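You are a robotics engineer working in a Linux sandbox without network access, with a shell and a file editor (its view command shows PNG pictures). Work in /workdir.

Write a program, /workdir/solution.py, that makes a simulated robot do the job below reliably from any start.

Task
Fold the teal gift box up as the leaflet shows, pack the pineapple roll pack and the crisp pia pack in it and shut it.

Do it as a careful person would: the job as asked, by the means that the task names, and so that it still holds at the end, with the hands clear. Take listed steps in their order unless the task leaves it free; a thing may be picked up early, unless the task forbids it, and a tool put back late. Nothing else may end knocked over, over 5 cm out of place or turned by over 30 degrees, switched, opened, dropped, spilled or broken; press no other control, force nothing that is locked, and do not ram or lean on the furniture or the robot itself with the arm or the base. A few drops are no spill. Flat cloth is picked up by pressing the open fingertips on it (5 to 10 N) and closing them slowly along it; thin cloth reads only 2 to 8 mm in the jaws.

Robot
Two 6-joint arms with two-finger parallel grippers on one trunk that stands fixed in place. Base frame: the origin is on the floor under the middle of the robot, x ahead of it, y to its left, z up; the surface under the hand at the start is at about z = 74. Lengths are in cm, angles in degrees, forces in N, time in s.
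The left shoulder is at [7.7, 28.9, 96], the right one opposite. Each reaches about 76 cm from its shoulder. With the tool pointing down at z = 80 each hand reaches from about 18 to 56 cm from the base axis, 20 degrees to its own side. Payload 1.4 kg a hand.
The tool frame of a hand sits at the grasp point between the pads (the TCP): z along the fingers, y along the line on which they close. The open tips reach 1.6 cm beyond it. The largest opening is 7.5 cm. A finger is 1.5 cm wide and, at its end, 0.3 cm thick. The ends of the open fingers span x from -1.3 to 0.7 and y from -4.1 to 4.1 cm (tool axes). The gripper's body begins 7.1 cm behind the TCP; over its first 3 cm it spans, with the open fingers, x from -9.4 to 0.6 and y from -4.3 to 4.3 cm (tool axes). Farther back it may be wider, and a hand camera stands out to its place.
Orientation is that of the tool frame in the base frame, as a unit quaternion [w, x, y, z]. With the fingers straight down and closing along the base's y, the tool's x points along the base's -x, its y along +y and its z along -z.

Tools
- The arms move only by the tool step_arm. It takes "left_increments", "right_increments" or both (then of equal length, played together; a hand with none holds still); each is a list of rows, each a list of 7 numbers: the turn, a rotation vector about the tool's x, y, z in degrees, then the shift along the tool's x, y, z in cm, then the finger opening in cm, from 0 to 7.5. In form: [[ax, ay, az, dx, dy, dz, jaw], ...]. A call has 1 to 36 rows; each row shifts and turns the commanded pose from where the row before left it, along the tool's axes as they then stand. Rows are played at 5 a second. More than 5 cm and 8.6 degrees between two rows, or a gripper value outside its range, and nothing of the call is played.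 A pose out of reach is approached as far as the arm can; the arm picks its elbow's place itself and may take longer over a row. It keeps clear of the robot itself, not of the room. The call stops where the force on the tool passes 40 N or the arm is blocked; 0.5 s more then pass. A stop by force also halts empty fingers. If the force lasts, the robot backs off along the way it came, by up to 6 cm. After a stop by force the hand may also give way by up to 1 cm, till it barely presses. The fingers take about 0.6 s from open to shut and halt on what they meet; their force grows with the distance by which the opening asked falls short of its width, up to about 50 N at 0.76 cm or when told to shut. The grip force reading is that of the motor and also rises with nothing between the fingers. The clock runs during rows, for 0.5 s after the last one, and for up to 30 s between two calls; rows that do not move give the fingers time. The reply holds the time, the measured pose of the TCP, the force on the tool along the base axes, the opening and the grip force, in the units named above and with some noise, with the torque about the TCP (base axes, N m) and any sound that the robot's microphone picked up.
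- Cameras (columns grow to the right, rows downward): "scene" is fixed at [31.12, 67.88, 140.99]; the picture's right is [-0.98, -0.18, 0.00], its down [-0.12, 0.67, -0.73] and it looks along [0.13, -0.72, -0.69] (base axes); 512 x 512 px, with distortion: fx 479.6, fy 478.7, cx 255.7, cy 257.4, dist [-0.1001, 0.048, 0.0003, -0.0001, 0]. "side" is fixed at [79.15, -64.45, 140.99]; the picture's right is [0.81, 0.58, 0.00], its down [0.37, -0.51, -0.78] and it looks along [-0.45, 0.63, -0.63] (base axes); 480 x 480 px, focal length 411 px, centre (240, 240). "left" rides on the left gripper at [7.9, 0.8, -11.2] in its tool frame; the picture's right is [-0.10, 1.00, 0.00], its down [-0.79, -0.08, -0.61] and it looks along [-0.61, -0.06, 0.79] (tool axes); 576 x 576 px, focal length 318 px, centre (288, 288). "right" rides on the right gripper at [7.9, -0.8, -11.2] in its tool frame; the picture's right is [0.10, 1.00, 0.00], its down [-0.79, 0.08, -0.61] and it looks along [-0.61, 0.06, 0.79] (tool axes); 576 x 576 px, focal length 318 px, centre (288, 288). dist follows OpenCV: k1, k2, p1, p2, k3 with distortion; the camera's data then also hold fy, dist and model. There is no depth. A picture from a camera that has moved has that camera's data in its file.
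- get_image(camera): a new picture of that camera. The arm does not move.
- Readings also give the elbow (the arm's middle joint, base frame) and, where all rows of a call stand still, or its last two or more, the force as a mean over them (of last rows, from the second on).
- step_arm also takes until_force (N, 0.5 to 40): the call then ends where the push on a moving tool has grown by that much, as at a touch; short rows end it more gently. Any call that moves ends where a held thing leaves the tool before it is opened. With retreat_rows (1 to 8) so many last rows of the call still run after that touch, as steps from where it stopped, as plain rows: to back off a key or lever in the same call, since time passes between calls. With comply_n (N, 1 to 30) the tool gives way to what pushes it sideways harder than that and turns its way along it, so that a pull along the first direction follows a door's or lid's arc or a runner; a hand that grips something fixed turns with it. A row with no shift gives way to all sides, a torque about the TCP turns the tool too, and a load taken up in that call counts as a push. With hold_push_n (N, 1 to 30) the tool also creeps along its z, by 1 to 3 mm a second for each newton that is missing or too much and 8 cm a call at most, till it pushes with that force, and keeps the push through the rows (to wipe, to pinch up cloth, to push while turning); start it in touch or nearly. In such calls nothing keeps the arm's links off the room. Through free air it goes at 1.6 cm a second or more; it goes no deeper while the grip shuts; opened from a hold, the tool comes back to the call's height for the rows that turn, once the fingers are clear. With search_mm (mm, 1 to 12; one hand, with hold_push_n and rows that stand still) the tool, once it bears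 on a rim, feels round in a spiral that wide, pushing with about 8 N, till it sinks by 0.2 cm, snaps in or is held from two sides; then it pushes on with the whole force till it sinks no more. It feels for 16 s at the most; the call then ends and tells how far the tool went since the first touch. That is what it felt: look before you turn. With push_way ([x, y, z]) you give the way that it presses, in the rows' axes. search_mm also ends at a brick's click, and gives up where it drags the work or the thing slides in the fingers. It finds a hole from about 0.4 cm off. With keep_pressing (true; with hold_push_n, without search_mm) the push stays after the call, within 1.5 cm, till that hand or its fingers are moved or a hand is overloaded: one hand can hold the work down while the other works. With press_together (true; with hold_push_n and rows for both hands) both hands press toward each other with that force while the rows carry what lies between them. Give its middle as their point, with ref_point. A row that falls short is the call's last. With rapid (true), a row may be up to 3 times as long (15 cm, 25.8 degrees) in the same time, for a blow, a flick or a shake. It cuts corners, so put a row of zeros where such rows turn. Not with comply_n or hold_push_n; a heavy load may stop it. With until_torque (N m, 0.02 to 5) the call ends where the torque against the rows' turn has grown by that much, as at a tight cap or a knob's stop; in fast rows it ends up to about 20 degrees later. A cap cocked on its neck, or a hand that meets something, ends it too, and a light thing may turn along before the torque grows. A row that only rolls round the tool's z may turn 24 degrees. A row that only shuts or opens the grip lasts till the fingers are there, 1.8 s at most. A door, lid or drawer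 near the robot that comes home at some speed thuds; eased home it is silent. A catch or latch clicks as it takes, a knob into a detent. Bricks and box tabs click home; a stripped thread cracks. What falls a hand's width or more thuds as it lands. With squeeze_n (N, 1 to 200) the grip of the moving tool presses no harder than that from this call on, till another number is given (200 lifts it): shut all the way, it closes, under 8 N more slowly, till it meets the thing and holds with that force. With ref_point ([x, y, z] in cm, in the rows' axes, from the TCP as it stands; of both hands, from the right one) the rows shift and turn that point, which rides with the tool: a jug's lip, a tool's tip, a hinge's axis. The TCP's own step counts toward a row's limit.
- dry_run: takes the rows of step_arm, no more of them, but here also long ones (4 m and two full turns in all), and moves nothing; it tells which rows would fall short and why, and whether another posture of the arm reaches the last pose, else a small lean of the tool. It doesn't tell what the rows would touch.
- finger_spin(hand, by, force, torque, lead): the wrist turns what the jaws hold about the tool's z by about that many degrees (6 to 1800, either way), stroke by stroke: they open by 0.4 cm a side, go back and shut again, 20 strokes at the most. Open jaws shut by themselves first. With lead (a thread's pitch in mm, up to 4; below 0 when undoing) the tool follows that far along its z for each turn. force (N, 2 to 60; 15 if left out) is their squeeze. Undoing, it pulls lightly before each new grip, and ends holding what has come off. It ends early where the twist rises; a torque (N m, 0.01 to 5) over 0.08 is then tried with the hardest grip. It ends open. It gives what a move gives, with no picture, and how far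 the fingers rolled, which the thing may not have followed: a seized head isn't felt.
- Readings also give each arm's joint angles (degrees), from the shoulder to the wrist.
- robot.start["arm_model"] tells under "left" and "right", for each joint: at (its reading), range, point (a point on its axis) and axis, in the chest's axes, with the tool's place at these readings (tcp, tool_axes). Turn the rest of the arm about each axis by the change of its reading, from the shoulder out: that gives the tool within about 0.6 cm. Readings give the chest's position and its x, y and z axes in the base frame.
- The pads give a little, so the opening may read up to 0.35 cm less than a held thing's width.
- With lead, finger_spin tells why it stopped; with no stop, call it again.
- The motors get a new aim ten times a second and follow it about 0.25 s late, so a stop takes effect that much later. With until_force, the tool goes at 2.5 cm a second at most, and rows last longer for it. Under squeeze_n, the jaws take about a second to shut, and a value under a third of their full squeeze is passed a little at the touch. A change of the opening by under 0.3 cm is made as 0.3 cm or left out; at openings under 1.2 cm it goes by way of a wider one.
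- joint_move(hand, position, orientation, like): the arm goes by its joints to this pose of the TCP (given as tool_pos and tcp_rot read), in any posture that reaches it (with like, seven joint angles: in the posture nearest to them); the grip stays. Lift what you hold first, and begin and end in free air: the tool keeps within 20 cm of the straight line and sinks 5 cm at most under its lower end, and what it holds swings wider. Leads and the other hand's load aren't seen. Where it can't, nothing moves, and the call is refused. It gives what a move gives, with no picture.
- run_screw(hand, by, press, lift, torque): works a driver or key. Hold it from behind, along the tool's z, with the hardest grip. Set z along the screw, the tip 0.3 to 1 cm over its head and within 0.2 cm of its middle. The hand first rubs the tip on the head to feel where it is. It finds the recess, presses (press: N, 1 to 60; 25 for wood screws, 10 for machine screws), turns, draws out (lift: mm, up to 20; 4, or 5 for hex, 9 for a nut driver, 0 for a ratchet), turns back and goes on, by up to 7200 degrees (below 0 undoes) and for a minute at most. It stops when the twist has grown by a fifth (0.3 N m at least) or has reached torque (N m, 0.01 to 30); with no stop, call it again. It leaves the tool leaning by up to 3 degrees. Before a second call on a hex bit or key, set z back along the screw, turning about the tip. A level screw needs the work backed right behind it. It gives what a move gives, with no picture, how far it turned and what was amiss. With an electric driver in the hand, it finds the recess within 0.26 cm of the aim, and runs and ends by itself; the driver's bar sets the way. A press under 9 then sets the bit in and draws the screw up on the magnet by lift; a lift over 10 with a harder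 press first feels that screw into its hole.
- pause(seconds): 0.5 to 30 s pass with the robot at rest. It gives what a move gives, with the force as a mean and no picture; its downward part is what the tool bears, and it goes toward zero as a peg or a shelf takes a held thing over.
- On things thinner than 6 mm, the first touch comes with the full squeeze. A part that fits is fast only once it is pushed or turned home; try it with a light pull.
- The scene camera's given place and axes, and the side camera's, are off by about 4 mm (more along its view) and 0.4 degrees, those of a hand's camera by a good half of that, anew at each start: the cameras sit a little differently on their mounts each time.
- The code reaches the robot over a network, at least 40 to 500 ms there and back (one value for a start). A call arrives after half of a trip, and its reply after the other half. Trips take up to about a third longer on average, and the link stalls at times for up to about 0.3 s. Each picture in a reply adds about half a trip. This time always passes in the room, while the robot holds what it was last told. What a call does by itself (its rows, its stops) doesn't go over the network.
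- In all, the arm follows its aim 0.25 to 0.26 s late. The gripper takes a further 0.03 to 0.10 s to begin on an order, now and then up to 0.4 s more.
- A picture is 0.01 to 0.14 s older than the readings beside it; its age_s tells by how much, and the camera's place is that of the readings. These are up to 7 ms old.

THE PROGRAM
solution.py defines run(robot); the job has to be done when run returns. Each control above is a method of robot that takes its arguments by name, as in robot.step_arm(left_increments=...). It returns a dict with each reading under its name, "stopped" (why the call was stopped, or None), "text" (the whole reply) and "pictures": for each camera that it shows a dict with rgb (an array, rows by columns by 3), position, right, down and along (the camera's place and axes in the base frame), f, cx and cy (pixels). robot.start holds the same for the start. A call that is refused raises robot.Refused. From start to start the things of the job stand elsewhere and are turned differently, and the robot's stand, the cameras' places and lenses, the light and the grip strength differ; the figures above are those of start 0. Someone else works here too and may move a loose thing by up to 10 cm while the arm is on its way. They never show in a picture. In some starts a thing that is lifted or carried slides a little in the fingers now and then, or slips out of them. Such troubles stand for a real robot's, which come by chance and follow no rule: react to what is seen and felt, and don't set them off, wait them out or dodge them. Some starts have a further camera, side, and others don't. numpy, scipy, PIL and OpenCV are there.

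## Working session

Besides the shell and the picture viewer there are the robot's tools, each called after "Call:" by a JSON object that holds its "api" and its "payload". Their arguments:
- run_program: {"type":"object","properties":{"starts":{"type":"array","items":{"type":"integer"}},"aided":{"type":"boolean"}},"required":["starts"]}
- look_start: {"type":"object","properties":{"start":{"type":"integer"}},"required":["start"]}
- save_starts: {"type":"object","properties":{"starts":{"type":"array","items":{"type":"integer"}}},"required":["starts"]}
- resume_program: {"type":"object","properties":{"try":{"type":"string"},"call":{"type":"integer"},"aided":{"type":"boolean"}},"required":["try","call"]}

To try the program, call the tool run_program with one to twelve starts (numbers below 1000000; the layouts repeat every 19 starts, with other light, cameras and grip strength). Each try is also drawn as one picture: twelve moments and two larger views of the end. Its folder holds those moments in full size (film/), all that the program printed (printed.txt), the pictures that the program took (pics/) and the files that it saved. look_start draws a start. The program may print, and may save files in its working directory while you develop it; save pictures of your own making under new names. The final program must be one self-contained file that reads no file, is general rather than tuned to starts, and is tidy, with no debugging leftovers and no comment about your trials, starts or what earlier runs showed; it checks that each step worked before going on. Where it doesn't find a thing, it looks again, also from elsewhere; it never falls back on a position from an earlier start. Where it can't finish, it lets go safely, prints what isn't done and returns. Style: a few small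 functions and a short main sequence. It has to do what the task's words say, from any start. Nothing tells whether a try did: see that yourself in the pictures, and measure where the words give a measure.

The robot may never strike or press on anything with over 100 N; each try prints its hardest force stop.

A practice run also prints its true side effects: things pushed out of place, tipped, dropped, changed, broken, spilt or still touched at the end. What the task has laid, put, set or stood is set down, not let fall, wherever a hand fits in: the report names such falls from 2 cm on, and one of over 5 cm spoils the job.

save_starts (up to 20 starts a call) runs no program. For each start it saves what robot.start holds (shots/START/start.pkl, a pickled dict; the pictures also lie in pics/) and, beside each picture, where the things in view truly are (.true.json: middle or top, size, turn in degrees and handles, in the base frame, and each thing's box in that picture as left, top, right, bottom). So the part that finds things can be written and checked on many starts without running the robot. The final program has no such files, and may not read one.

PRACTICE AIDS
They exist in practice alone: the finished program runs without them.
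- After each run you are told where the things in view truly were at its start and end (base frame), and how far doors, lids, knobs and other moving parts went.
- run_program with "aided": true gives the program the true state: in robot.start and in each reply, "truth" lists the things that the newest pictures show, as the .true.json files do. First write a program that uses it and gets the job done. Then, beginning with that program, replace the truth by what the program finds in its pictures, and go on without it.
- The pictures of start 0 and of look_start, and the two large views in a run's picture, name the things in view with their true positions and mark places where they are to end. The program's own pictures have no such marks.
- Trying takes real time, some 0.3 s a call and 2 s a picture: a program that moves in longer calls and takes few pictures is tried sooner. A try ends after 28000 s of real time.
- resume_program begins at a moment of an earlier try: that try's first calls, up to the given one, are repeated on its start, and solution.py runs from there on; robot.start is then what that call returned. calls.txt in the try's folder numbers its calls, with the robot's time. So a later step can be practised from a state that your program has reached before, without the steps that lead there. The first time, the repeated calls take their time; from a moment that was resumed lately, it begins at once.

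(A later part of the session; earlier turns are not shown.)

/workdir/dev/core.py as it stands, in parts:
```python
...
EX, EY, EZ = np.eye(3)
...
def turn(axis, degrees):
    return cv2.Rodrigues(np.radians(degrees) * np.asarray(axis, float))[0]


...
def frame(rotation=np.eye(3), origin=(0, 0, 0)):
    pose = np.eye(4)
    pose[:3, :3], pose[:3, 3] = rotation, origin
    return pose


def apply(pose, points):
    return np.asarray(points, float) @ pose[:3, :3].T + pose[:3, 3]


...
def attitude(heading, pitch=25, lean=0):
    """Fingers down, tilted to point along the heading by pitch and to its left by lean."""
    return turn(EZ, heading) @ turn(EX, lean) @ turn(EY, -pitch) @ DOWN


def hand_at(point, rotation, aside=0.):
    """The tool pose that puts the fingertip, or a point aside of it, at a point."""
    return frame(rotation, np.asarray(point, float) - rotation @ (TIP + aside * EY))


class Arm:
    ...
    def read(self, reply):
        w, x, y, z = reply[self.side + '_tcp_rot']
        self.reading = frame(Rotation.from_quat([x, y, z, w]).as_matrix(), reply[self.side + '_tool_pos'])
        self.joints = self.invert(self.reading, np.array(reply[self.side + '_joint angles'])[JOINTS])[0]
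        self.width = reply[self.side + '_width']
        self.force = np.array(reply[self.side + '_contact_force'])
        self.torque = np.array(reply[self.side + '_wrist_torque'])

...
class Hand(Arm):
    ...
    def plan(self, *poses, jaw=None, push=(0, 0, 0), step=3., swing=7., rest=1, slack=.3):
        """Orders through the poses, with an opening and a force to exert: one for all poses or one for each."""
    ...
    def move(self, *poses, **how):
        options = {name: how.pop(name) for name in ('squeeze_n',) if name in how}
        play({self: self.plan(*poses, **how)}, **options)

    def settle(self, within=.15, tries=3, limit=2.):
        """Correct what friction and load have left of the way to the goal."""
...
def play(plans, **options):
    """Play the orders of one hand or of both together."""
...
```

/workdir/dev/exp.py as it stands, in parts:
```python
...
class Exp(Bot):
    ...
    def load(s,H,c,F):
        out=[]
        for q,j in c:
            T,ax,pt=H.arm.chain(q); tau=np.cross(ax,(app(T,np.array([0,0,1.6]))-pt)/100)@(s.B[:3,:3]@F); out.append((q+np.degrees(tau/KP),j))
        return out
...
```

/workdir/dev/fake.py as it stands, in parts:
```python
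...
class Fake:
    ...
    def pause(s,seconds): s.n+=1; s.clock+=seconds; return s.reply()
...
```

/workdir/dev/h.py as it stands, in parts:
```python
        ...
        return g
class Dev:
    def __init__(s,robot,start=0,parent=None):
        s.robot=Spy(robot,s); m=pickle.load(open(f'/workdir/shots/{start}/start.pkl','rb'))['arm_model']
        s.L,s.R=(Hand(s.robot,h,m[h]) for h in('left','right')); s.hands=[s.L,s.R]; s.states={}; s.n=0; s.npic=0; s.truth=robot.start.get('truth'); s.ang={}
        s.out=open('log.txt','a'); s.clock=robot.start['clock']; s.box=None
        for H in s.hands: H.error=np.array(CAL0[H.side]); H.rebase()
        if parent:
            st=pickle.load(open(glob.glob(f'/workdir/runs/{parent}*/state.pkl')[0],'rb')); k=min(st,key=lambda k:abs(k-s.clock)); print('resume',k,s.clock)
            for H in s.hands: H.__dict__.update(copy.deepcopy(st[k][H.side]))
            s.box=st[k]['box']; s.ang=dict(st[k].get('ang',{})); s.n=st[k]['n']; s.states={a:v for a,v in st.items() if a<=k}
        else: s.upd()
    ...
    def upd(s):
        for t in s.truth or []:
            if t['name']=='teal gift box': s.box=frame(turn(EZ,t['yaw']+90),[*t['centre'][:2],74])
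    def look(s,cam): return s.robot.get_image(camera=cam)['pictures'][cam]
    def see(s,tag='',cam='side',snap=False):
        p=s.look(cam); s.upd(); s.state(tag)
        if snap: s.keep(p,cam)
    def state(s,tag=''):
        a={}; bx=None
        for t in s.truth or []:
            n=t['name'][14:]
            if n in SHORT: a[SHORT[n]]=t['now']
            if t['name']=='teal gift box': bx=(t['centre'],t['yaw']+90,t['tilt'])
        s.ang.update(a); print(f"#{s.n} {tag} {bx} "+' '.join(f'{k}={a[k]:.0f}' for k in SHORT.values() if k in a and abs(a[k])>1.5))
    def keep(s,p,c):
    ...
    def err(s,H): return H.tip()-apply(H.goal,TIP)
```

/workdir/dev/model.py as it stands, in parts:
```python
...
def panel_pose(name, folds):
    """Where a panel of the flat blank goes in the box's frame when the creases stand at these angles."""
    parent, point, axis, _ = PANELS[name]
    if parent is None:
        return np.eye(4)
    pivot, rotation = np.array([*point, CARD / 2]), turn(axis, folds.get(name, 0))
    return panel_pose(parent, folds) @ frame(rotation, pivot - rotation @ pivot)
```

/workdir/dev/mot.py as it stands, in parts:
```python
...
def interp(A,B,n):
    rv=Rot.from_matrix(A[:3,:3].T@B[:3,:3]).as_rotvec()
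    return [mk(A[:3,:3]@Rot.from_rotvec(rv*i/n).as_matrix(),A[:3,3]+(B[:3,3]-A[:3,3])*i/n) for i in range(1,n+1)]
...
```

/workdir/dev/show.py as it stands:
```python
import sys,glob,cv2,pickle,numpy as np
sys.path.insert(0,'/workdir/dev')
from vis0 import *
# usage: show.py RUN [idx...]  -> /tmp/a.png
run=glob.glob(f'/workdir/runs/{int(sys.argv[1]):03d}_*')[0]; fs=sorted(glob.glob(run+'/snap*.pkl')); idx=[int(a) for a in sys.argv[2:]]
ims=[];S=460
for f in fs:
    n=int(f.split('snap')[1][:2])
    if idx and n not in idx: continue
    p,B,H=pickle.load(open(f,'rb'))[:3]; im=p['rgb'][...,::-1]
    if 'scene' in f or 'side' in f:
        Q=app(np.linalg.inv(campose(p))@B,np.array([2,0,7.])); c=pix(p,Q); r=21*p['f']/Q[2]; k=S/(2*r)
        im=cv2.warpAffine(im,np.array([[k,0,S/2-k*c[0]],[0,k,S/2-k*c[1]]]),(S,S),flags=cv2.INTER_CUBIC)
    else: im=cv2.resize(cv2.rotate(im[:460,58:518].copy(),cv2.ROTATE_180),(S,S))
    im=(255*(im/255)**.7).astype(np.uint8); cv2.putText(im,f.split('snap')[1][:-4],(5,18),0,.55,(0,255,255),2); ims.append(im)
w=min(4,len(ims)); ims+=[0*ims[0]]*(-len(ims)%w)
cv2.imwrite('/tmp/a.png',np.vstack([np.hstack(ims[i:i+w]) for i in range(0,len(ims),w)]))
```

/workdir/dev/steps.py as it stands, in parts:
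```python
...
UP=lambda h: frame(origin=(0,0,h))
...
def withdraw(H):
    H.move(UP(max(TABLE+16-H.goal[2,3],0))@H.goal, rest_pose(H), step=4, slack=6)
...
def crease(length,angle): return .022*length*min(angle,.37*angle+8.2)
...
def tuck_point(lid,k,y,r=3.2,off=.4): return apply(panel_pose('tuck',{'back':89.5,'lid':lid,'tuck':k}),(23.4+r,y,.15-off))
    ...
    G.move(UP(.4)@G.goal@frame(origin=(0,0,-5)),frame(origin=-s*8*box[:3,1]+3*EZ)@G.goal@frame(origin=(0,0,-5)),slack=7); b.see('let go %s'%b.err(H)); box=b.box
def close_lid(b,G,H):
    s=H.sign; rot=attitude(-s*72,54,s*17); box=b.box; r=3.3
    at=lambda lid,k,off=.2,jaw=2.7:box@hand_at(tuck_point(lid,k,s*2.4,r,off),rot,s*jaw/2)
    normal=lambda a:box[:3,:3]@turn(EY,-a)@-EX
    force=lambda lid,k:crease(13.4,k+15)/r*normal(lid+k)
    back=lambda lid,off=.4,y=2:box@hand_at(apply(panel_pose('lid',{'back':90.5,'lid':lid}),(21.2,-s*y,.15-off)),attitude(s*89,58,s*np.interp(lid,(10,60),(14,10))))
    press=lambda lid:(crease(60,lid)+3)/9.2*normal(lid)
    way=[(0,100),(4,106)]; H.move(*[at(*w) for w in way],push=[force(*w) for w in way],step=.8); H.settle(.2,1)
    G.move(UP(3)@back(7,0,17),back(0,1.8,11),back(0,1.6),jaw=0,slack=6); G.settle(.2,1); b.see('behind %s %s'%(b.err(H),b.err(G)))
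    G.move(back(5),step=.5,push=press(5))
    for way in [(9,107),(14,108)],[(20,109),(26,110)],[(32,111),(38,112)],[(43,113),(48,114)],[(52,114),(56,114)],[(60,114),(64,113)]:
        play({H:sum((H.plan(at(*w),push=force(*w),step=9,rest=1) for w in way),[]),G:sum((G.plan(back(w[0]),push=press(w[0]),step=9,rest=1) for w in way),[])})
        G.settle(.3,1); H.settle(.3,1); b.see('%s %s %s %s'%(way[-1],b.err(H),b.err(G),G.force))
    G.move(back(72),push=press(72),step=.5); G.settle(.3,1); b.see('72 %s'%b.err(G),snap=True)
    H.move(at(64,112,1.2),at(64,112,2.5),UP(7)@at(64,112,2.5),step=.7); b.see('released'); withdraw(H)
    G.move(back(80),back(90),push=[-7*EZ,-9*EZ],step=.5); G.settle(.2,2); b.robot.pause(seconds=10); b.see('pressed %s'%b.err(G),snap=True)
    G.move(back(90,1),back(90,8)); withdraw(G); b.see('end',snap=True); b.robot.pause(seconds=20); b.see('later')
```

View /tmp/a.png

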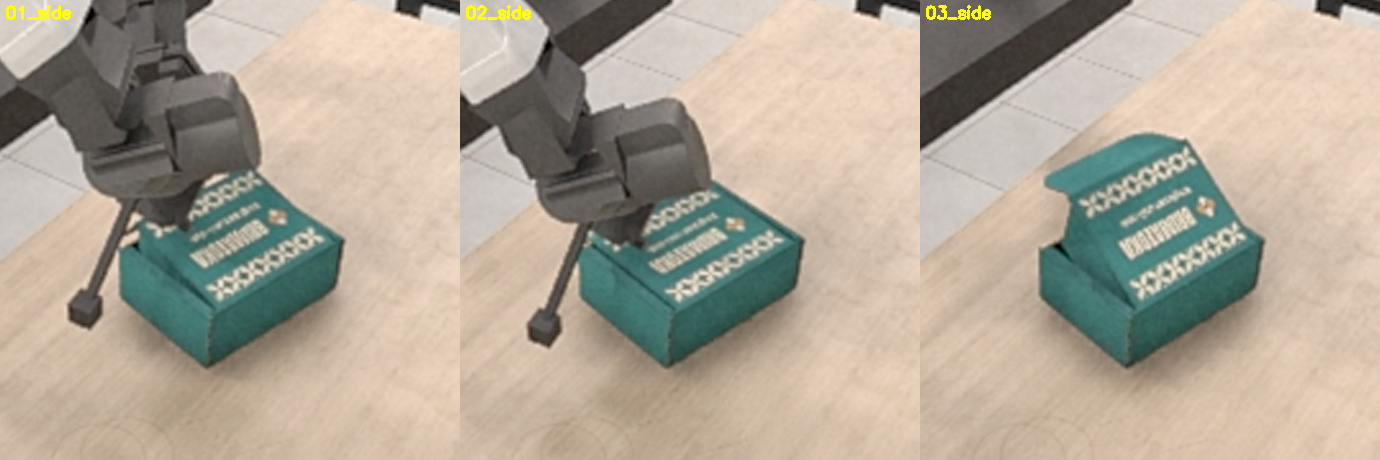

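```bash
cd /workdir; python3 - <<'E'
s=open('/workdir/dev/h.py').read()
s=s.replace("""            if t['name']=='teal gift box': s.box=frame(turn(EZ,t['yaw']+90),[*t['centre'][:2],74])
""","""            if t['name']=='teal gift box': s.box=frame(turn(EZ,t['yaw']+90),[*t['centre'][:2],74]); return
        for t in s.truth or []:
            if t['name'][14:] in('back wall','front wall'):
                d=1 if 'back' in t['name'] else -1; Rb=turn(EZ,np.degrees(np.arctan2(d*t['axis'][0],-d*t['axis'][1]))); s.box=frame(Rb,np.array([*t['pivot'][:2],74])-d*5.85*Rb[:,0]); return
""")
s=s.replace("a={}; bx=None","a={}; bx=s.box is not None and (s.box[:2,3].round(1).tolist(),round(np.degrees(np.arctan2(s.box[1,0],s.box[0,0]))))")
s=s.replace("""if k in a and abs(a[k])>1.5))""","""if k in a and abs(a[k])>1.5 and k not in s.quiet))""").replace("class Dev:\n","class Dev:\n    quiet=()\n")
open('/workdir/dev/h.py','w').write(s)
s=open('/workdir/dev/steps.py').read()
a=s.index('def close_lid')
s=s[:a]+'''def close_lid(b,G,H):
    s=H.sign; rot=attitude(-s*76,56,s*19); r=3.5
    at=lambda lid,k,off=.2,jaw=2.7:b.box@hand_at(tuck_point(lid,k,s*.3,r,off),rot,s*jaw/2)
    normal=lambda a:b.box[:3,:3]@turn(EY,-a)@-EX
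    force=lambda lid,k:crease(10,k)/r*normal(lid+k)
    back=lambda lid,off=.4,y=.3:b.box@hand_at(apply(panel_pose('lid',{'back':90.5,'lid':lid}),(19,-s*y,.15-off)),attitude(s*89,58,s*np.interp(lid,(10,60),(14,11))))
    press=lambda lid:(crease(25,lid)+2)/7*normal(lid)
    way=[(0,96),(3,104)]; H.move(*[at(*w) for w in way],push=[force(*w) for w in way],step=.8); H.settle(.2,1)
    G.move(UP(3)@back(7,0,17),back(0,1.8,11),back(0,1.6),jaw=0,slack=6); G.settle(.2,1); b.see('behind %s %s'%(b.err(H),b.err(G)))
    G.move(back(5),step=.5,push=press(5))
    for way in [(9,107),(14,108)],[(20,109),(26,110)],[(32,111),(38,112)],[(43,113),(48,114)],[(52,114),(56,114)],[(60,114),(64,113)]:
        play({H:sum((H.plan(at(*w),push=force(*w),step=9,rest=1) for w in way),[]),G:sum((G.plan(back(w[0]),push=press(w[0]),step=9,rest=1) for w in way),[])})
        G.settle(.3,1); H.settle(.3,1); b.see('%s %s %s'%(way[-1],b.err(H),b.err(G)))
    G.move(back(72),push=press(72),step=.5); G.settle(.3,1); b.see('72 %s'%b.err(G),snap=True)
    H.move(at(64,112,1.2),at(64,112,2.5),UP(7)@at(64,112,2.5),step=.7); b.see('released'); withdraw(H)
    G.move(back(80),back(90),push=[-6*EZ,-9*EZ],step=.5); G.settle(.2,2); b.robot.pause(seconds=10); b.see('pressed %s'%b.err(G),snap=True)
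    G.move(back(90,1),back(90,8)); withdraw(G); b.see('end',snap=True); b.robot.pause(seconds=20); b.see('later')
'''
open('/workdir/dev/steps.py','w').write(s)
E
cat > solution.py <<'E'
import sys; sys.path.insert(0,'/workdir/dev')
from h import *; from steps import *
def run(robot):
    b=Dev(robot,parent='083'); L,R=b.hands; b.quiet='RFe RBe LFe LBe LO LT LI RO RT RI'.split()
    b.see()
    close_lid(b,R,L)
E
dev/py dev/fake.py 083 324 2>&1 | tail -12
```

```text
  call 329 {'hands': 1.4}
  call 330 {'hands': 0.0}
  call 332 {'hands': 0.1}
  call 334 {'hands': 0.3}
  call 336 {'hands': 0.7}
  call 338 {'hands': 0.9}
  call 340 {'hands': 1.0}
  call 342 {'hands': 0.5}
  call 344 {'hands': 2.1}
ok 354
```

Call:
{"api": "resume_program", "payload": {"try": "083_start0", "call": 324, "aided": true}}

```text
start 0: the program ran to its end; ended at 654 s after 42 calls; force stops 0; side effects: none; picture: runs/085_start0/film.png
truly, at the start (base frame, cm): teal gift box middle [40.6, -2.6, 74.1], turned -77.0 degrees; pineapple roll pack middle [43.1, 26.3, 74.9], turned -55.0 degrees; teal gift box inside top [41.0, -2.5, 74.3], turned -77.0 degrees; crisp pia pack middle [38.5, -33.0, 74.9], turned 35.0 degrees; teal gift box right front ear middle [34.4, -14.9, 74.1], turned to -0.0 degrees (shut 90.0, open 0.0); teal gift box left front ear middle [29.7, 5.8, 74.1], turned to -0.0 degrees (shut 90.0, open 0.0); teal gift box left wall top middle [37.3, 11.8, 74.1], turned to 0.0 degrees (shut 90.0, open 0.0); teal gift box right outer wall middle [43.1, -13.7, 74.1], turned to -0.0 degrees (shut 90.0, open 0.0); teal gift box left outer wall middle [38.1, 8.5, 74.1], turned to -0.0 degrees (shut 90.0, open 0.0); teal gift box left inner wall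 middle [36.6, 15.0, 74.1], turned to 0.0 degrees (shut 90.0, open 0.0); teal gift box right wall top middle [43.9, -17.0, 74.1], turned to 0.0 degrees (shut 90.0, open 0.0); teal gift box right inner wall middle [44.6, -20.3, 74.1], turned to 0.0 degrees (shut 90.0, open 0.0); teal gift box front wall middle [31.9, -4.6, 74.1], turned to 0.0 degrees (shut 90.0, open 0.0); teal gift box right back ear middle [51.6, -11.0, 74.1], turned to 0.0 degrees (shut 90.0, open 0.0); teal gift box left back ear middle [46.9, 9.7, 74.1], turned to 0.0 degrees (shut 90.0, open 0.0); teal gift box back wall middle [49.4, -0.6, 74.1], turned to -0.0 degrees (shut 90.0, open 0.0)
truly, at the end (base frame, cm): teal gift box middle [41.7, 2.3, 74.1], turned -87.0 degrees; crisp pia pack middle [41.6, 2.3, 77.0], turned 3.0 degrees; teal gift box left wall top middle [41.3, 10.3, 80.3], turned to 82.0 degrees (shut 90.0, open 0.0); teal gift box left outer wall middle [41.3, 10.6, 77.2], turned to 89.6 degrees (shut 90.0, open 0.0); teal gift box left inner wall middle [41.3, 9.9, 77.3], turned to 97.2 degrees (shut 90.0, open 0.0); teal gift box left lid wing middle [41.4, 9.4, 77.8], turned to 93.1 degrees (shut 90.0, open 0.0); teal gift box right wall top middle [42.2, -5.7, 80.3], turned to 82.0 degrees (shut 90.0, open 0.0); teal gift box right front ear middle [38.9, -5.9, 77.1], turned to 89.5 degrees (shut 90.0, open 0.0); teal gift box right outer wall middle [42.2, -6.1, 77.2], turned to 89.6 degrees (shut 90.0, open 0.0); teal gift box right inner wall middle [42.2, -5.3, 77.3], turned to 97.3 degrees (shut 90.0, open 0.0); teal gift box right lid wing middle [42.1, -4.8, 77.8], turned to 93.5 degrees (shut 90.0, open 0.0); teal gift box lid middle [41.8, 2.3, 80.0], turned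 to 91.1 degrees (shut 90.0, open 0.0); teal gift box front wall middle [35.8, 2.0, 77.2], turned to 89.2 degrees (shut 90.0, open 0.0); teal gift box tuck flap middle [36.1, 2.0, 77.1], turned to 88.5 degrees (shut 90.0, open 0.0); teal gift box right back ear middle [45.4, -5.5, 77.0], turned to 89.5 degrees (shut 90.0, open 0.0); teal gift box back wall middle [47.6, 2.6, 77.2], turned to 91.2 degrees (shut 90.0, open 0.0)
truly, parts that move: teal gift box right front ear turns from 90 (shut) to 0 (open) degrees: -0 at the start, -0 to 89.5 on the way, 89.5 at the end; teal gift box left front ear turns from 90 (shut) to 0 (open) degrees: -0 at the start, -0 to 89.5 on the way, 89.5 at the end; teal gift box left wall top turns from 90 (shut) to 0 (open) degrees: 0 at the start, 0 to 82 on the way, 82 at the end; teal gift box right outer wall turns from 90 (shut) to 0 (open) degrees: -0 at the start, -0 to 89.6 on the way, 89.6 at the end; teal gift box left outer wall turns from 90 (shut) to 0 (open) degrees: -0 at the start, -0 to 89.6 on the way, 89.6 at the end; teal gift box left inner wall turns from 90 (shut) to 0 (open) degrees: 0 at the start, 0 to 97.2 on the way, 97.2 at the end; teal gift box right wall top turns from 90 (shut) to 0 (open) degrees: 0 at the start, 0 to 82 on the way, 82 at the end; teal gift box right inner wall turns from 90 (shut) to 0 (open) degrees: 0 at the start, 0 to 97.3 on the way, 97.3 at the end
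resume 577.4 577.4
#325  ([41.6, 2.3, 74.1], 5.0, 0) F=90 B=90 lid=2 LW=93 RW=94 tk=89
#330 behind [ 0.17 -0.19  0.27] [ 0.09 -0.09 -0.08] ([41.6, 2.3, 74.1], 5.0, 0) F=90 B=90 lid=3 LW=93 RW=94 tk=92
#335 (14, 108) [ 0.22 -0.27  0.47] [-0.2  -0.15 -0.34] ([41.7, 2.3, 74.1], 3.0, 0) F=90 B=91 lid=14 LW=93 RW=94 tk=96
#338 (26, 110) [ 0.59 -0.55  0.99] [ 0.13 -0.06 -0.05] ([41.7, 2.3, 74.1], 3.0, 0) F=90 B=91 lid=22 LW=93 RW=94 tk=99
#342 (38, 112) [-0.13  0.02 -0.32] [ 0.27 -0.04  0.02] ([41.7, 2.3, 74.1], 3.0, 0) F=90 B=91 lid=31 LW=93 RW=94 tk=115
#345 (48, 114) [-0.1   0.08 -0.27] [0.29 0.03 0.08] ([41.7, 2.3, 74.1], 3.0, 0) F=90 B=91 lid=41 LW=93 RW=94 tk=118
#348 (56, 114) [-0.04  0.08 -0.19] [ 0.29 -0.02  0.11] ([41.7, 2.3, 74.1], 3.0, 0) F=90 B=91 lid=49 LW=93 RW=94 tk=120
#350 (64, 113) [ 0.04  0.05 -0.1 ] [0.26 0.04 0.09] ([41.7, 2.3, 74.1], 3.0, 0) F=90 B=91 lid=58 LW=93 RW=94 tk=120
#353 72 [0.59 0.16 0.31] ([41.7, 2.3, 74.1], 3.0, 0) F=90 B=91 lid=62 LW=93 RW=94 tk=120
#355 released ([41.7, 2.3, 74.1], 3.0, 0) F=90 B=91 lid=76 LW=93 RW=94 tk=101
#361 pressed [-0.34 -0.27 -0.61] ([41.7, 2.3, 74.1], 3.0, 0) F=89 B=91 lid=91 LW=93 RW=94 tk=88
#364 end ([41.7, 2.3, 74.1], 3.0, 0) F=89 lid=91 LW=93 RW=94
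#366 later ([41.7, 2.3, 74.1], 3.0, 0) F=89 lid=91 LW=93 RW=94
```

```bash
cd /workdir; cp dev/steps.py dev/steps_085.py; python3 dev/show.py 085 1 2 3; cut -c1-170 runs/085_start0/log.txt | head -24
```

```text
326 579.3 [([-0.7, 0.6, 4.9], 2.67, [1.2, -0.1, 16.8], [3.2, 5.3]), ([1.9, 1.3, -3.5], 1.22, [0.7, -16.2, 21.2], [0.3, 0.7])] ['l']
327 580.3 [([0.9, 0.1, 4.0], 2.67, [1.1, -0.1, 16.8], [4.0, 7.3]), ([2.4, 1.5, -3.1], 1.22, [0.7, -16.2, 21.2], [0.3, 0.7])] ['l']
328 585.5 [([-1.0, 0.2, 4.9], 2.67, [0.9, -0.2, 16.7], [3.9, 7.2]), ([-6.3, -1.5, -0.5], 0.0, [7.2, -0.1, 13.9], [1.0, 1.1])] ['r']
329 586.4 [([0.8, -1.3, 3.6], 2.67, [0.9, -0.2, 16.7], [3.9, 7.2]), ([0.1, -0.1, 1.2], 0.0, [7.4, -0.4, 13.2], [1.7, 2.1])] ['r']
331 588.2 [([-1.5, 0.3, 4.7], 2.67, [0.2, -0.5, 16.4], [3.4, 6.3]), ([4.4, 0.4, -0.8], 0.0, [5.8, -0.4, 12.9], [1.1, 1.0])] ['r']
332 589.7 [([1.9, -1.1, 2.6], 2.65, [-0.7, -0.2, 15.9], [1.6, 3.3]), ([5.3, 0.7, 0.6], 0.0, [4.3, -0.3, 12.6], [1.1, 1.0])] ['l', 'r']
333 590.6 [([1.7, 0.2, 3.2], 2.65, [-0.7, -0.2, 15.9], [1.6, 3.2]), ([0.8, -0.3, -2.0], 0.0, [4.2, -0.4, 12.8], [1.9, 0.3])] ['r']
334 591.6 [([-0.9, 0.9, 4.0], 2.65, [-0.9, -0.3, 15.8], [3.7, 6.9]), ([1.4, -0.3, -2.1], 0.0, [4.2, -0.4, 12.8], [1.9, 0.2])] ['l']
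336 593.1 [([-0.2, 0.9, 4.7], 2.65, [-2.2, -0.7, 15.0], [3.0, 5.9]), ([6.5, 0.9, 0.6], 0.0, [3.1, -0.4, 12.7], [1.2, 2.2])] ['l', 'r']
337 594.0 [([-1.9, 1.0, 5.6], 2.65, [-2.3, -0.6, 14.8], [4.2, 8.5]), ([6.9, 0.6, 0.6], 0.0, [3.1, -0.4, 12.7], [1.2, 2.2])] ['l']
339 595.6 [([-0.3, -0.4, 4.7], 2.65, [-4.4, 0.1, 11.7], [1.3, 3.1]), ([5.7, 0.8, 2.1], 0.0, [2.1, -0.4, 12.2], [1.7, 3.5])] ['l', 'r']
340 596.6 [([-1.3, -0.4, 3.0], 2.65, [-4.4, 0.0, 11.6], [1.3, 3.1]), ([-0.9, -2.1, 1.5], 0.0, [2.0, -0.4, 12.0], [2.2, 5.4])] ['r']
341 597.5 [([-2.3, -1.5, -1.6], 2.62, [-4.4, 0.0, 11.7], [2.7, 4.2]), ([-1.3, -1.7, 1.4], 0.0, [2.0, -0.4, 12.0], [2.2, 5.4])] ['l']
343 599.0 [([-2.5, 1.0, 2.7], 2.62, [-5.2, 0.1, 10.0], [1.2, 3.5]), ([6.5, 0.6, 1.9], 0.0, [1.1, -0.3, 11.3], [1.9, 3.9])] ['l', 'r']
344 600.0 [([-1.8, 0.1, 2.5], 2.62, [-5.2, 0.1, 10.0], [1.2, 3.4]), ([7.1, 0.6, 2.3], 0.0, [1.1, -0.3, 11.3], [2.6, 6.0])] ['r']
346 601.4 [([-1.3, -1.0, 2.5], 2.62, [-5.6, 0.1, 8.7], [1.4, 3.7]), ([5.4, 0.0, 2.8], 0.0, [0.5, -0.3, 10.6], [2.1, 4.0])] ['l', 'r']
347 602.4 [([-1.3, -0.6, 1.2], 2.62, [-5.6, 0.1, 8.7], [1.4, 3.7]), ([6.5, 1.3, 2.1], 0.0, [0.4, -0.3, 10.6], [2.9, 6.7])] ['r']
349 603.9 [([-0.8, -0.9, 1.0], 2.62, [-6.0, 0.0, 7.3], [1.5, 4.1]), ([5.0, -0.2, 2.6], 0.0, [-0.1, -0.3, 9.7], [2.3, 4.9])] ['l', 'r']
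351 605.1 [([-1.4, -0.3, 0.6], 2.62, [-6.1, 0.2, 7.1], [1.7, 4.3]), ([2.9, -0.2, 6.5], 0.0, [-0.1, -0.2, 9.1], [3.9, 7.5])] ['r']
352 606.1 [([-0.8, -0.1, 0.7], 2.62, [-6.1, 0.2, 7.1], [1.7, 4.3]), ([3.2, 0.3, 4.6], 0.0, [-0.2, -0.2, 9.1], [4.8, 10.0])] ['r']
354 610.0 [([-0.5, 0.8, -2.5], 2.65, [-8.4, -0.0, 14.7], [1.1, 0.8]), ([-0.1, -1.1, 3.4], 0.0, [-2.2, -0.6, 8.0], [2.7, 4.9])] ['l']
356 613.2 [([-3.4, -0.2, -2.8], 2.65, [-10.7, 28.5, 19.3], [0.5, 1.2]), ([1.1, -0.9, 2.9], 0.0, [-2.2, -0.6, 7.9], [2.6, 4.8])] ['l']
357 615.0 [([-2.9, 0.4, -1.9], 2.65, [-10.8, 28.6, 19.3], [0.6, 1.0]), ([0.1, -1.4, 10.3], 0.0, [-2.0, -0.7, 5.7], [5.3, 8.9])] ['r']
358 616.0 [([-2.3, -0.1, -1.1], 2.65, [-10.8, 28.6, 19.3], [0.6, 1.0]), ([-1.9, -0.4, 4.5], 0.0, [-1.7, -0.9, 5.9], [2.1, 4.2])] ['r']
```

View /tmp/a.png

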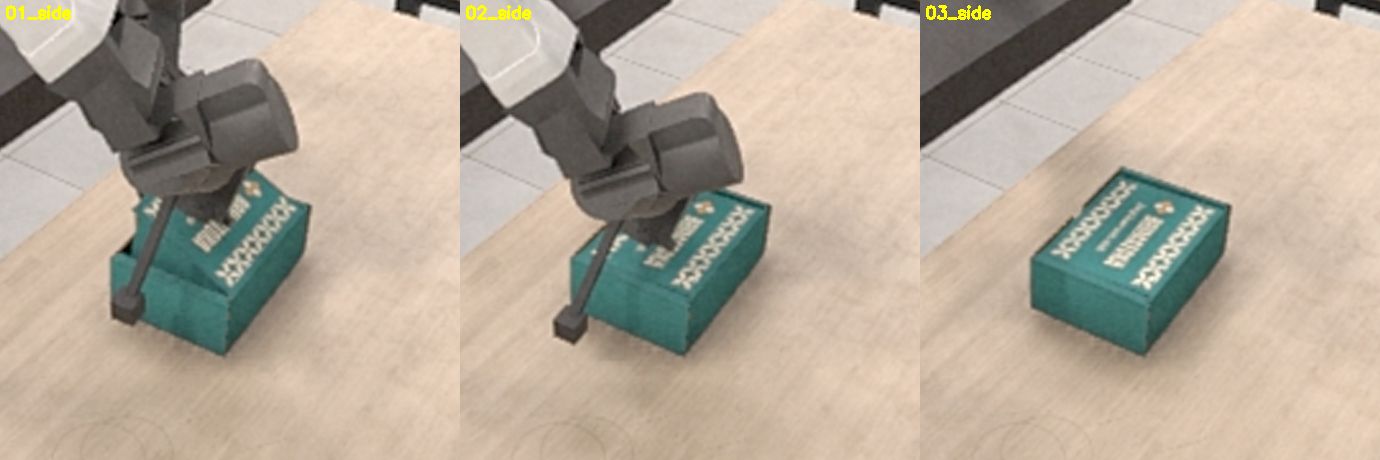

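```bash
cd /workdir; ls runs/085_start0/pics | head -6; cat runs/085_start0/pics/$(ls runs/085_start0/pics | grep json | head -1); echo; cat dev/vis0.py; cat dev/t4.py; ls runs | tr '\n' ' '
```

```text
391_side.json
391_side.png
396_side.json
396_side.png
401_side.json
401_side.png
{"position": [79.15, -64.45, 140.99], "right": [0.8116, 0.5842, 0.0], "down": [0.3671, -0.5101, -0.7778], "along": [-0.4544, 0.6313, -0.6285], "f": 410.9, "cx": 240.0, "cy": 240.0, "age_s": 0.071}
import numpy as np, cv2
from scipy.spatial.transform import Rotation as Rot
from scipy.ndimage import map_coordinates
HALF=[(-10.85,0),(-10.95,.5),(-11.3,.9),(-11.85,1.0),(-11.85,8.0),(-11.65,8.05),(-11.55,10.7),(-10.0,13.4),(-6.2,13.4),(-6.15,13.4),
 (-5.85,13.5),(-5.85,14.35),(-5.4,14.4),(-5.25,20.9),(5.25,20.9),(5.4,14.4),(5.85,14.35),(5.85,13.5),(6.15,13.4),(6.2,13.4),(10.0,13.4),(11.55,10.7),(11.65,8.05),(11.95,7.3),
 (12.6,8.8),(13.5,10.0),(15.0,11.3),(16.8,12.35),(20.6,12.35),(22.7,7.25),(23.4,7.2),(23.45,6.7),(26.8,6.7),(27.9,6.4),(28.55,5.6),(28.8,4.7),(28.8,0)]
def outline(half=HALF):
    return np.array(list(half)+[(x,-y) for x,y in half[-2:0:-1]],float)
def samples(poly,step=.5,minlen=.9):
    P=[];N=[];I=[]
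    for i,(a,b) in enumerate(zip(poly,np.roll(poly,-1,0))):
        L=np.linalg.norm(b-a)
        if L<minlen: continue
        t=(b-a)/L
        for s in np.linspace(.35,L-.35,max(1,int(L/step))) if L>1.2 else [L/2]:
            P.append(a+t*s);N.append([-t[1],t[0]]);I.append(i)
    return np.array(P),np.array(N),np.array(I)
def campose(c):
    T=np.eye(4); U,_,V=np.linalg.svd(np.array([c['right'],c['down'],c['along']]).T); T[:3,:3]=U@V; T[:3,3]=c['position']; return T
def pix(c,Q):
    z=np.maximum(Q[...,2],1e-3); x=Q[...,0]/z; y=Q[...,1]/z
    if 'dist' in c:
        k1,k2,p1,p2,k3=c['dist']; r2=np.minimum(x*x+y*y,1); k=1+k1*r2+k2*r2**2+k3*r2**3
        x,y=x*k+2*p1*x*y+p2*(r2+2*x*x), y*k+p1*(r2+2*y*y)+2*p2*x*y
    return np.stack([c['f']*x+c['cx']-.5,c.get('fy',c['f'])*y+c['cy']-.5],-1)
def app(T,P): return P@T[:3,:3].T+T[:3,3]
def expm(v):
    T=np.eye(4); T[:3,:3]=Rot.from_rotvec(v[:3]).as_matrix(); T[:3,3]=v[3:]; return T
def feats(c):
    im=cv2.GaussianBlur(c['rgb'].astype(np.float32),(0,0),.6)
    s=im.sum(2)+15
    return (im[...,1]+im[...,2]-2*im[...,0])/s, s/3
def edges(c,F,uv,n,reach):
    ts=np.arange(-reach-3,reach+3.01,.5)
    q=uv[:,None]+n[:,None]*ts[None,:,None]
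    teal=map_coordinates(F[0],[q[...,1],q[...,0]],order=1,cval=np.nan)
    br=map_coordinates(F[1],[q[...,1],q[...,0]],order=1,cval=np.nan)
    off=np.full(len(uv),np.nan)
    for i in range(len(uv)):
        t=teal[i]; ok=(t[:-12]>.2)&(t[12:]<-.04)&(br[i,12:]>br[i,:-12]*.9)
        if not ok.any(): continue
        g=np.where(ok,t[:-12]-t[12:]-0.002*np.abs(ts[6:-6]),-1); k=np.nanargmax(g)
        seg=t[k:k+13]; mid=seg[0]*.45+seg[-1]*.55; j=np.argmax(seg<mid)
        off[i]=ts[k+j-1]+.5*(seg[j-1]-mid)/(seg[j-1]-seg[j])
    return off
def fit(c,T,P3,N3,sched=(40,25,15,8,4,3,3),sig=(.05,1.5)):
    """T: box->camera"""
    F=feats(c); T0=T.copy(); x=np.zeros(6)
    for reach in sched:
        T=T0@expm(x); uv=pix(c,app(T,P3)); t=pix(c,app(T,P3+.01*np.cross([0,0,1],N3)))-uv; n=np.c_[t[:,1],-t[:,0]]; n/=np.linalg.norm(n,axis=1)[:,None]
        n*=np.sign((n*(pix(c,app(T,P3+.01*N3))-uv)).sum(1))[:,None]
        off=edges(c,F,uv,n,reach); ok=np.isfinite(off); tgt=uv+n*np.nan_to_num(off)[:,None]
        if ok.sum()<10: return None,0,None,None
        for it in range(4):
            res=lambda x:((pix(c,app(T0@expm(x),P3))-tgt)*n).sum(1)[ok]
            r=res(x); J=np.array([(res(x+1e-5*e)-r)/1e-5 for e in np.eye(6)]).T
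            w=1/(1+(r/(reach/4))**2)/(reach/4)**2; Pr=np.diag([1/sig[0]**2]*3+[1/sig[1]**2]*3)
            x=x-np.linalg.solve(J.T@(w[:,None]*J)+Pr,J.T@(w*r)+Pr@x)
    T=T0@expm(x); full=np.full(len(P3),np.nan); full[ok]=-res(x)
    sc=np.abs(((pix(c,app(T,P3+.01*N3))-pix(c,app(T,P3)))*n).sum(1))*100
    return T,ok.sum(),full,sc
import sys,json,pickle; sys.path.insert(0,'/workdir/dev')
from vis0 import *; from base0 import *; from kin0 import *
from scipy.optimize import least_squares
np.set_printoptions(precision=2,suppress=True,linewidth=200)
st,out=pickle.load(open(sys.argv[1],'rb'))
for h in ('left','right'):
    A=Arm(st,h); D=[o for o in out if o[0]==h]
    Xm=np.mean([o[4] for o in D],0); U,_,V=np.linalg.svd(Xm[:3,:3]); Xm[:3,:3]=U@V
    rec=[]
    for _,Tc,r,Tt,X,n in D:
        M=pose(r,h)@X@np.linalg.inv(Xm); Tt=Tt@X@np.linalg.inv(Xm); q,_=A.ik(M,joints(r,h)); qc,_=A.ik(Tc,q)
        F,ax,pt=A.chain(q); W=np.r_[r[h+'_contact_force'],r[h+'_wrist_torque']]
        tau=np.cross(ax,(F[:3,3]-pt)/100)@W[:3]+ax@W[3:]
        g=np.zeros(6); ms=[(2,(pt[1]+pt[2])/2,1.5),(3,(pt[2]+pt[3])/2,1.),(4,pt[3],.45),(5,pt[4],.4),(6,(pt[5]*.7+F[:3,3]*.3),.8)]
        for k,c,m in ms:
            for j in range(k): g[j]+=np.cross((c-pt[j])/100,[0,0,-9.8*m])@ax[j]
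        rec.append((q,Tt,tau,g,qc-q))
    if h=='right':
        t=np.array([r[2] for r in rec]); d=np.radians([r[4] for r in rec]); print('kp',-(t*d).sum(0)/(d*d).sum(0),'res deg',np.degrees((d-t*((t*d).sum(0)/(t*t).sum(0))).std(0)))
    def model(x,q,tau,g):
        Tb=expm(np.r_[np.radians(x[6:9]),x[9:12]]); c=mk(np.eye(3),A.pt[0])
        return c@Tb@np.linalg.inv(c)@A.fk(q+x[:6]+x[18:24]*g+x[24:30]*np.tanh(tau/np.array([.4,.8,.8,.1,.1,.1])))@expm(np.r_[np.radians(x[12:15]),x[15:18]])
    for name,idx in [('dq',range(6)),('dq+g',[*range(6),19,20,21,22]),('dq+tool t',[*range(6),15,16,17]),('dq+base t',[*range(6),9,10,11]),('dq+base',range(12)),('dq+tool',[*range(6),*range(12,18)]),('all',range(18)),('all+g',[*range(18),19,20,21,22]),('all+g+b',range(30))]:
        idx=list(idx)
        def res(y):
            x=np.zeros(30); x[idx]=y; o=[]
            for q,Tt,tau,g,_ in rec:
                T=model(x,q,tau,g); o+=[*(T[:3,3]-Tt[:3,3]),*(.25*Rot.from_matrix(T[:3,:3]@Tt[:3,:3].T).as_rotvec(degrees=True))]
            return np.r_[o,y*.03]
        s=least_squares(res,np.zeros(len(idx))); e=s.fun[:-len(idx)].reshape(-1,6)
        print(h,name,e.std(0)*[1,1,1,4,4,4],s.x)
002_start0 003_start0 004_start0 005_start0 006_start0 006_start10 007_start0 008_start0 009_start0 010_start0 011_start0 012_start0 013_start0 014_start0 015_start0 016_start0 017_start0 018_start0 019_start0 020_start0 021_start0 022_start0 023_start0 024_start0 025_start0 026_start0 027_start0 028_start0 029_start0 030_start0 031_start0 032_start0 033_start0 034_start0 035_start0 036_start0 037_start0 038_start0 039_start0 040_start0 041_start0 042_start0 043_start0 044_start0 045_start0 046_start0 047_start0 048_start0 049_start0 050_start0 051_start0 052_start0 053_start0 054_start0 055_start0 056_start0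 057_start0 058_start0 059_start0 060_start0 061_start0 062_start0 063_start0 064_start0 065_start0 066_start0 067_start0 068_start0 069_start0 070_start0 071_start0 072_start0 073_start0 074_start0 075_start0 076_start0 077_start0 078_start0 079_start0 080_start0 081_start0 082_start0 083_start0 084_start0 085_start0 
```

```bash
cd /workdir; python3 - <<'E'
import pickle,cv2,numpy as np
ims=[]
for i in range(19):
    s=pickle.load(open(f'shots/{i}/start.pkl','rb')); p=s['pictures']
    if i==0: print({k:(v if k!='rgb' else v.shape) for k,v in p['scene'].items()}, list(s))
    print(i,list(p),np.round(p['scene']['position'],0),np.round(p['scene']['along'],2),p['left'].get('dist'),round(p['left']['f'],1),round(p['left']['cx'],1),np.round(s['left_tool_pos']),np.round(s['right_tool_pos']),s['chest position'])
    ims.append(cv2.resize(p['scene']['rgb'][...,::-1],(300,300),interpolation=cv2.INTER_AREA))
ims.append(ims[0]*0)
cv2.imwrite('/tmp/a.png',np.vstack([np.hstack(ims[i:i+5]) for i in range(0,20,5)]))
E
```

```text
{'position': array([ 31.12,  67.88, 140.99]), 'right': array([-0.9837, -0.1799,  0.    ]), 'down': array([-0.1234,  0.6746, -0.7278]), 'along': array([ 0.1309, -0.7159, -0.6858]), 'f': 479.6, 'cx': 255.7, 'cy': 257.4, 'fy': 478.7, 'dist': array([-1.001e-01,  4.800e-02,  3.000e-04, -1.000e-04,  0.000e+00]), 'model': 'radial', 'age_s': 0.082, 'rgb': (512, 512, 3)} ['stopped', 'text', 'clock', 'left_tool_pos', 'left_tcp_rot', 'left_contact_force', 'left_wrist_torque', 'left_width', 'left_gripper_force', 'left_joint angles', 'left_elbow', 'right_tool_pos', 'right_tcp_rot', 'right_contact_force', 'right_wrist_torque', 'right_width', 'right_gripper_force', 'right_joint angles', 'right_elbow', 'chest position', 'chest axes', 'pictures', 'arm_model']
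0 ['scene', 'right', 'left', 'side'] [ 31.  68. 141.] [ 0.13 -0.72 -0.69] None 317.5 288.0 [31. 11. 95.] [ 36. -16.  95.] [-0.01, 0.0, 95.99]
1 ['scene', 'right', 'left', 'side'] [ 60.  87. 145.] [-0.2  -0.76 -0.62] None 317.5 288.0 [32. 54. 95.] [ 32. -11.  95.] [-0.01, -0.01, 96.0]
2 ['scene', 'right', 'left', 'side'] [ 44.  89. 143.] [-0.03 -0.79 -0.61] None 317.5 288.0 [22. 51. 98.] [27. -6. 95.] [-0.02, 0.0, 96.01]
3 ['scene', 'right', 'left', 'side'] [ 56.  60. 162.] [-0.11 -0.62 -0.78] None 317.5 288.0 [29. 41. 97.] [ 30. -26.  95.] [-0.01, -0.0, 96.0]
4 ['scene', 'right', 'left', 'side'] [  2.  63. 146.] [ 0.27 -0.65 -0.71] None 317.5 288.0 [27.  5. 99.] [ 32. -23. 100.] [0.01, -0.01, 95.99]
5 ['scene', 'right', 'left', 'side'] [  9. -67. 135.] [ 0.28  0.76 -0.59] None 317.5 288.0 [ 30.  26. 100.] [27. -4. 95.] [-0.0, -0.01, 96.01]
6 ['scene', 'right', 'left', 'side'] [ 33.  53. 144.] [ 0.15 -0.69 -0.7 ] None 317.5 288.0 [27.  4. 95.] [ 29. -56.  95.] [-0.01, 0.0, 96.02]
7 ['scene', 'right', 'left', 'side'] [ 32. -59. 156.] [ 0.14  0.58 -0.81] None 317.5 288.0 [33. 21. 98.] [ 27.  -7. 102.] [-0.0, -0.0, 96.01]
8 ['scene', 'right', 'left', 'side'] [ 22. -78. 138.] [ 0.12  0.78 -0.62] None 317.5 288.0 [ 27.   6. 100.] [ 35. -22.  95.] [-0.01, 0.01, 96.0]
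9 ['scene', 'right', 'left', 'side'] [ 19. -52. 165.] [ 0.16  0.53 -0.83] None 317.5 288.0 [32. 31. 95.] [ 38. -44.  95.] [-0.02, -0.0, 96.01]
10 ['scene', 'right', 'left', 'side'] [ 18.  87. 140.] [ 0.1  -0.77 -0.63] None 317.5 288.0 [ 32.  23. 100.] [27. -5. 95.] [-0.0, 0.0, 96.01]
11 ['scene', 'right', 'left', 'side'] [ 14.  73. 154.] [ 0.22 -0.59 -0.78] None 317.5 288.0 [ 33.  29. 101.] [27. -5. 97.] [0.0, -0.01, 96.0]
12 ['scene', 'right', 'left', 'side'] [  9. -64. 148.] [ 0.31  0.62 -0.72] None 317.5 288.0 [32. 10. 95.] [ 25. -10. 101.] [-0.03, 0.01, 96.0]
13 ['scene', 'right', 'left', 'side'] [  3.  97. 163.] [ 0.31 -0.7  -0.65] None 317.5 288.0 [35. 18. 95.] [ 32. -10.  95.] [0.0, -0.01, 96.0]
14 ['scene', 'right', 'left', 'side'] [ -27. -148.  216.] [ 0.35  0.72 -0.6 ] None 317.5 288.0 [30. 55. 95.] [26. -8. 98.] [0.01, 0.0, 96.0]
15 ['scene', 'right', 'left', 'side'] [ 16.  62. 156.] [ 0.16 -0.57 -0.81] None 317.5 288.0 [ 30.  15. 101.] [ 31. -11.  95.] [-0.01, -0.01, 96.02]
16 ['scene', 'right', 'left', 'side'] [  4.  65. 141.] [ 0.36 -0.67 -0.65] None 317.5 288.0 [36. 17. 95.] [32. -8. 95.] [0.0, 0.01, 96.0]
17 ['scene', 'right', 'left', 'side'] [ 64.  70. 145.] [-0.37 -0.62 -0.7 ] None 317.5 288.0 [28. 28. 98.] [ 38. -44.  95.] [-0.0, 0.01, 96.0]
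18 ['scene', 'right', 'left', 'side'] [ 23.  74. 135.] [ 0.1  -0.79 -0.6 ] None 317.5 288.0 [32. 23. 98.] [ 36. -46.  95.] [-0.01, 0.01, 95.99]
```

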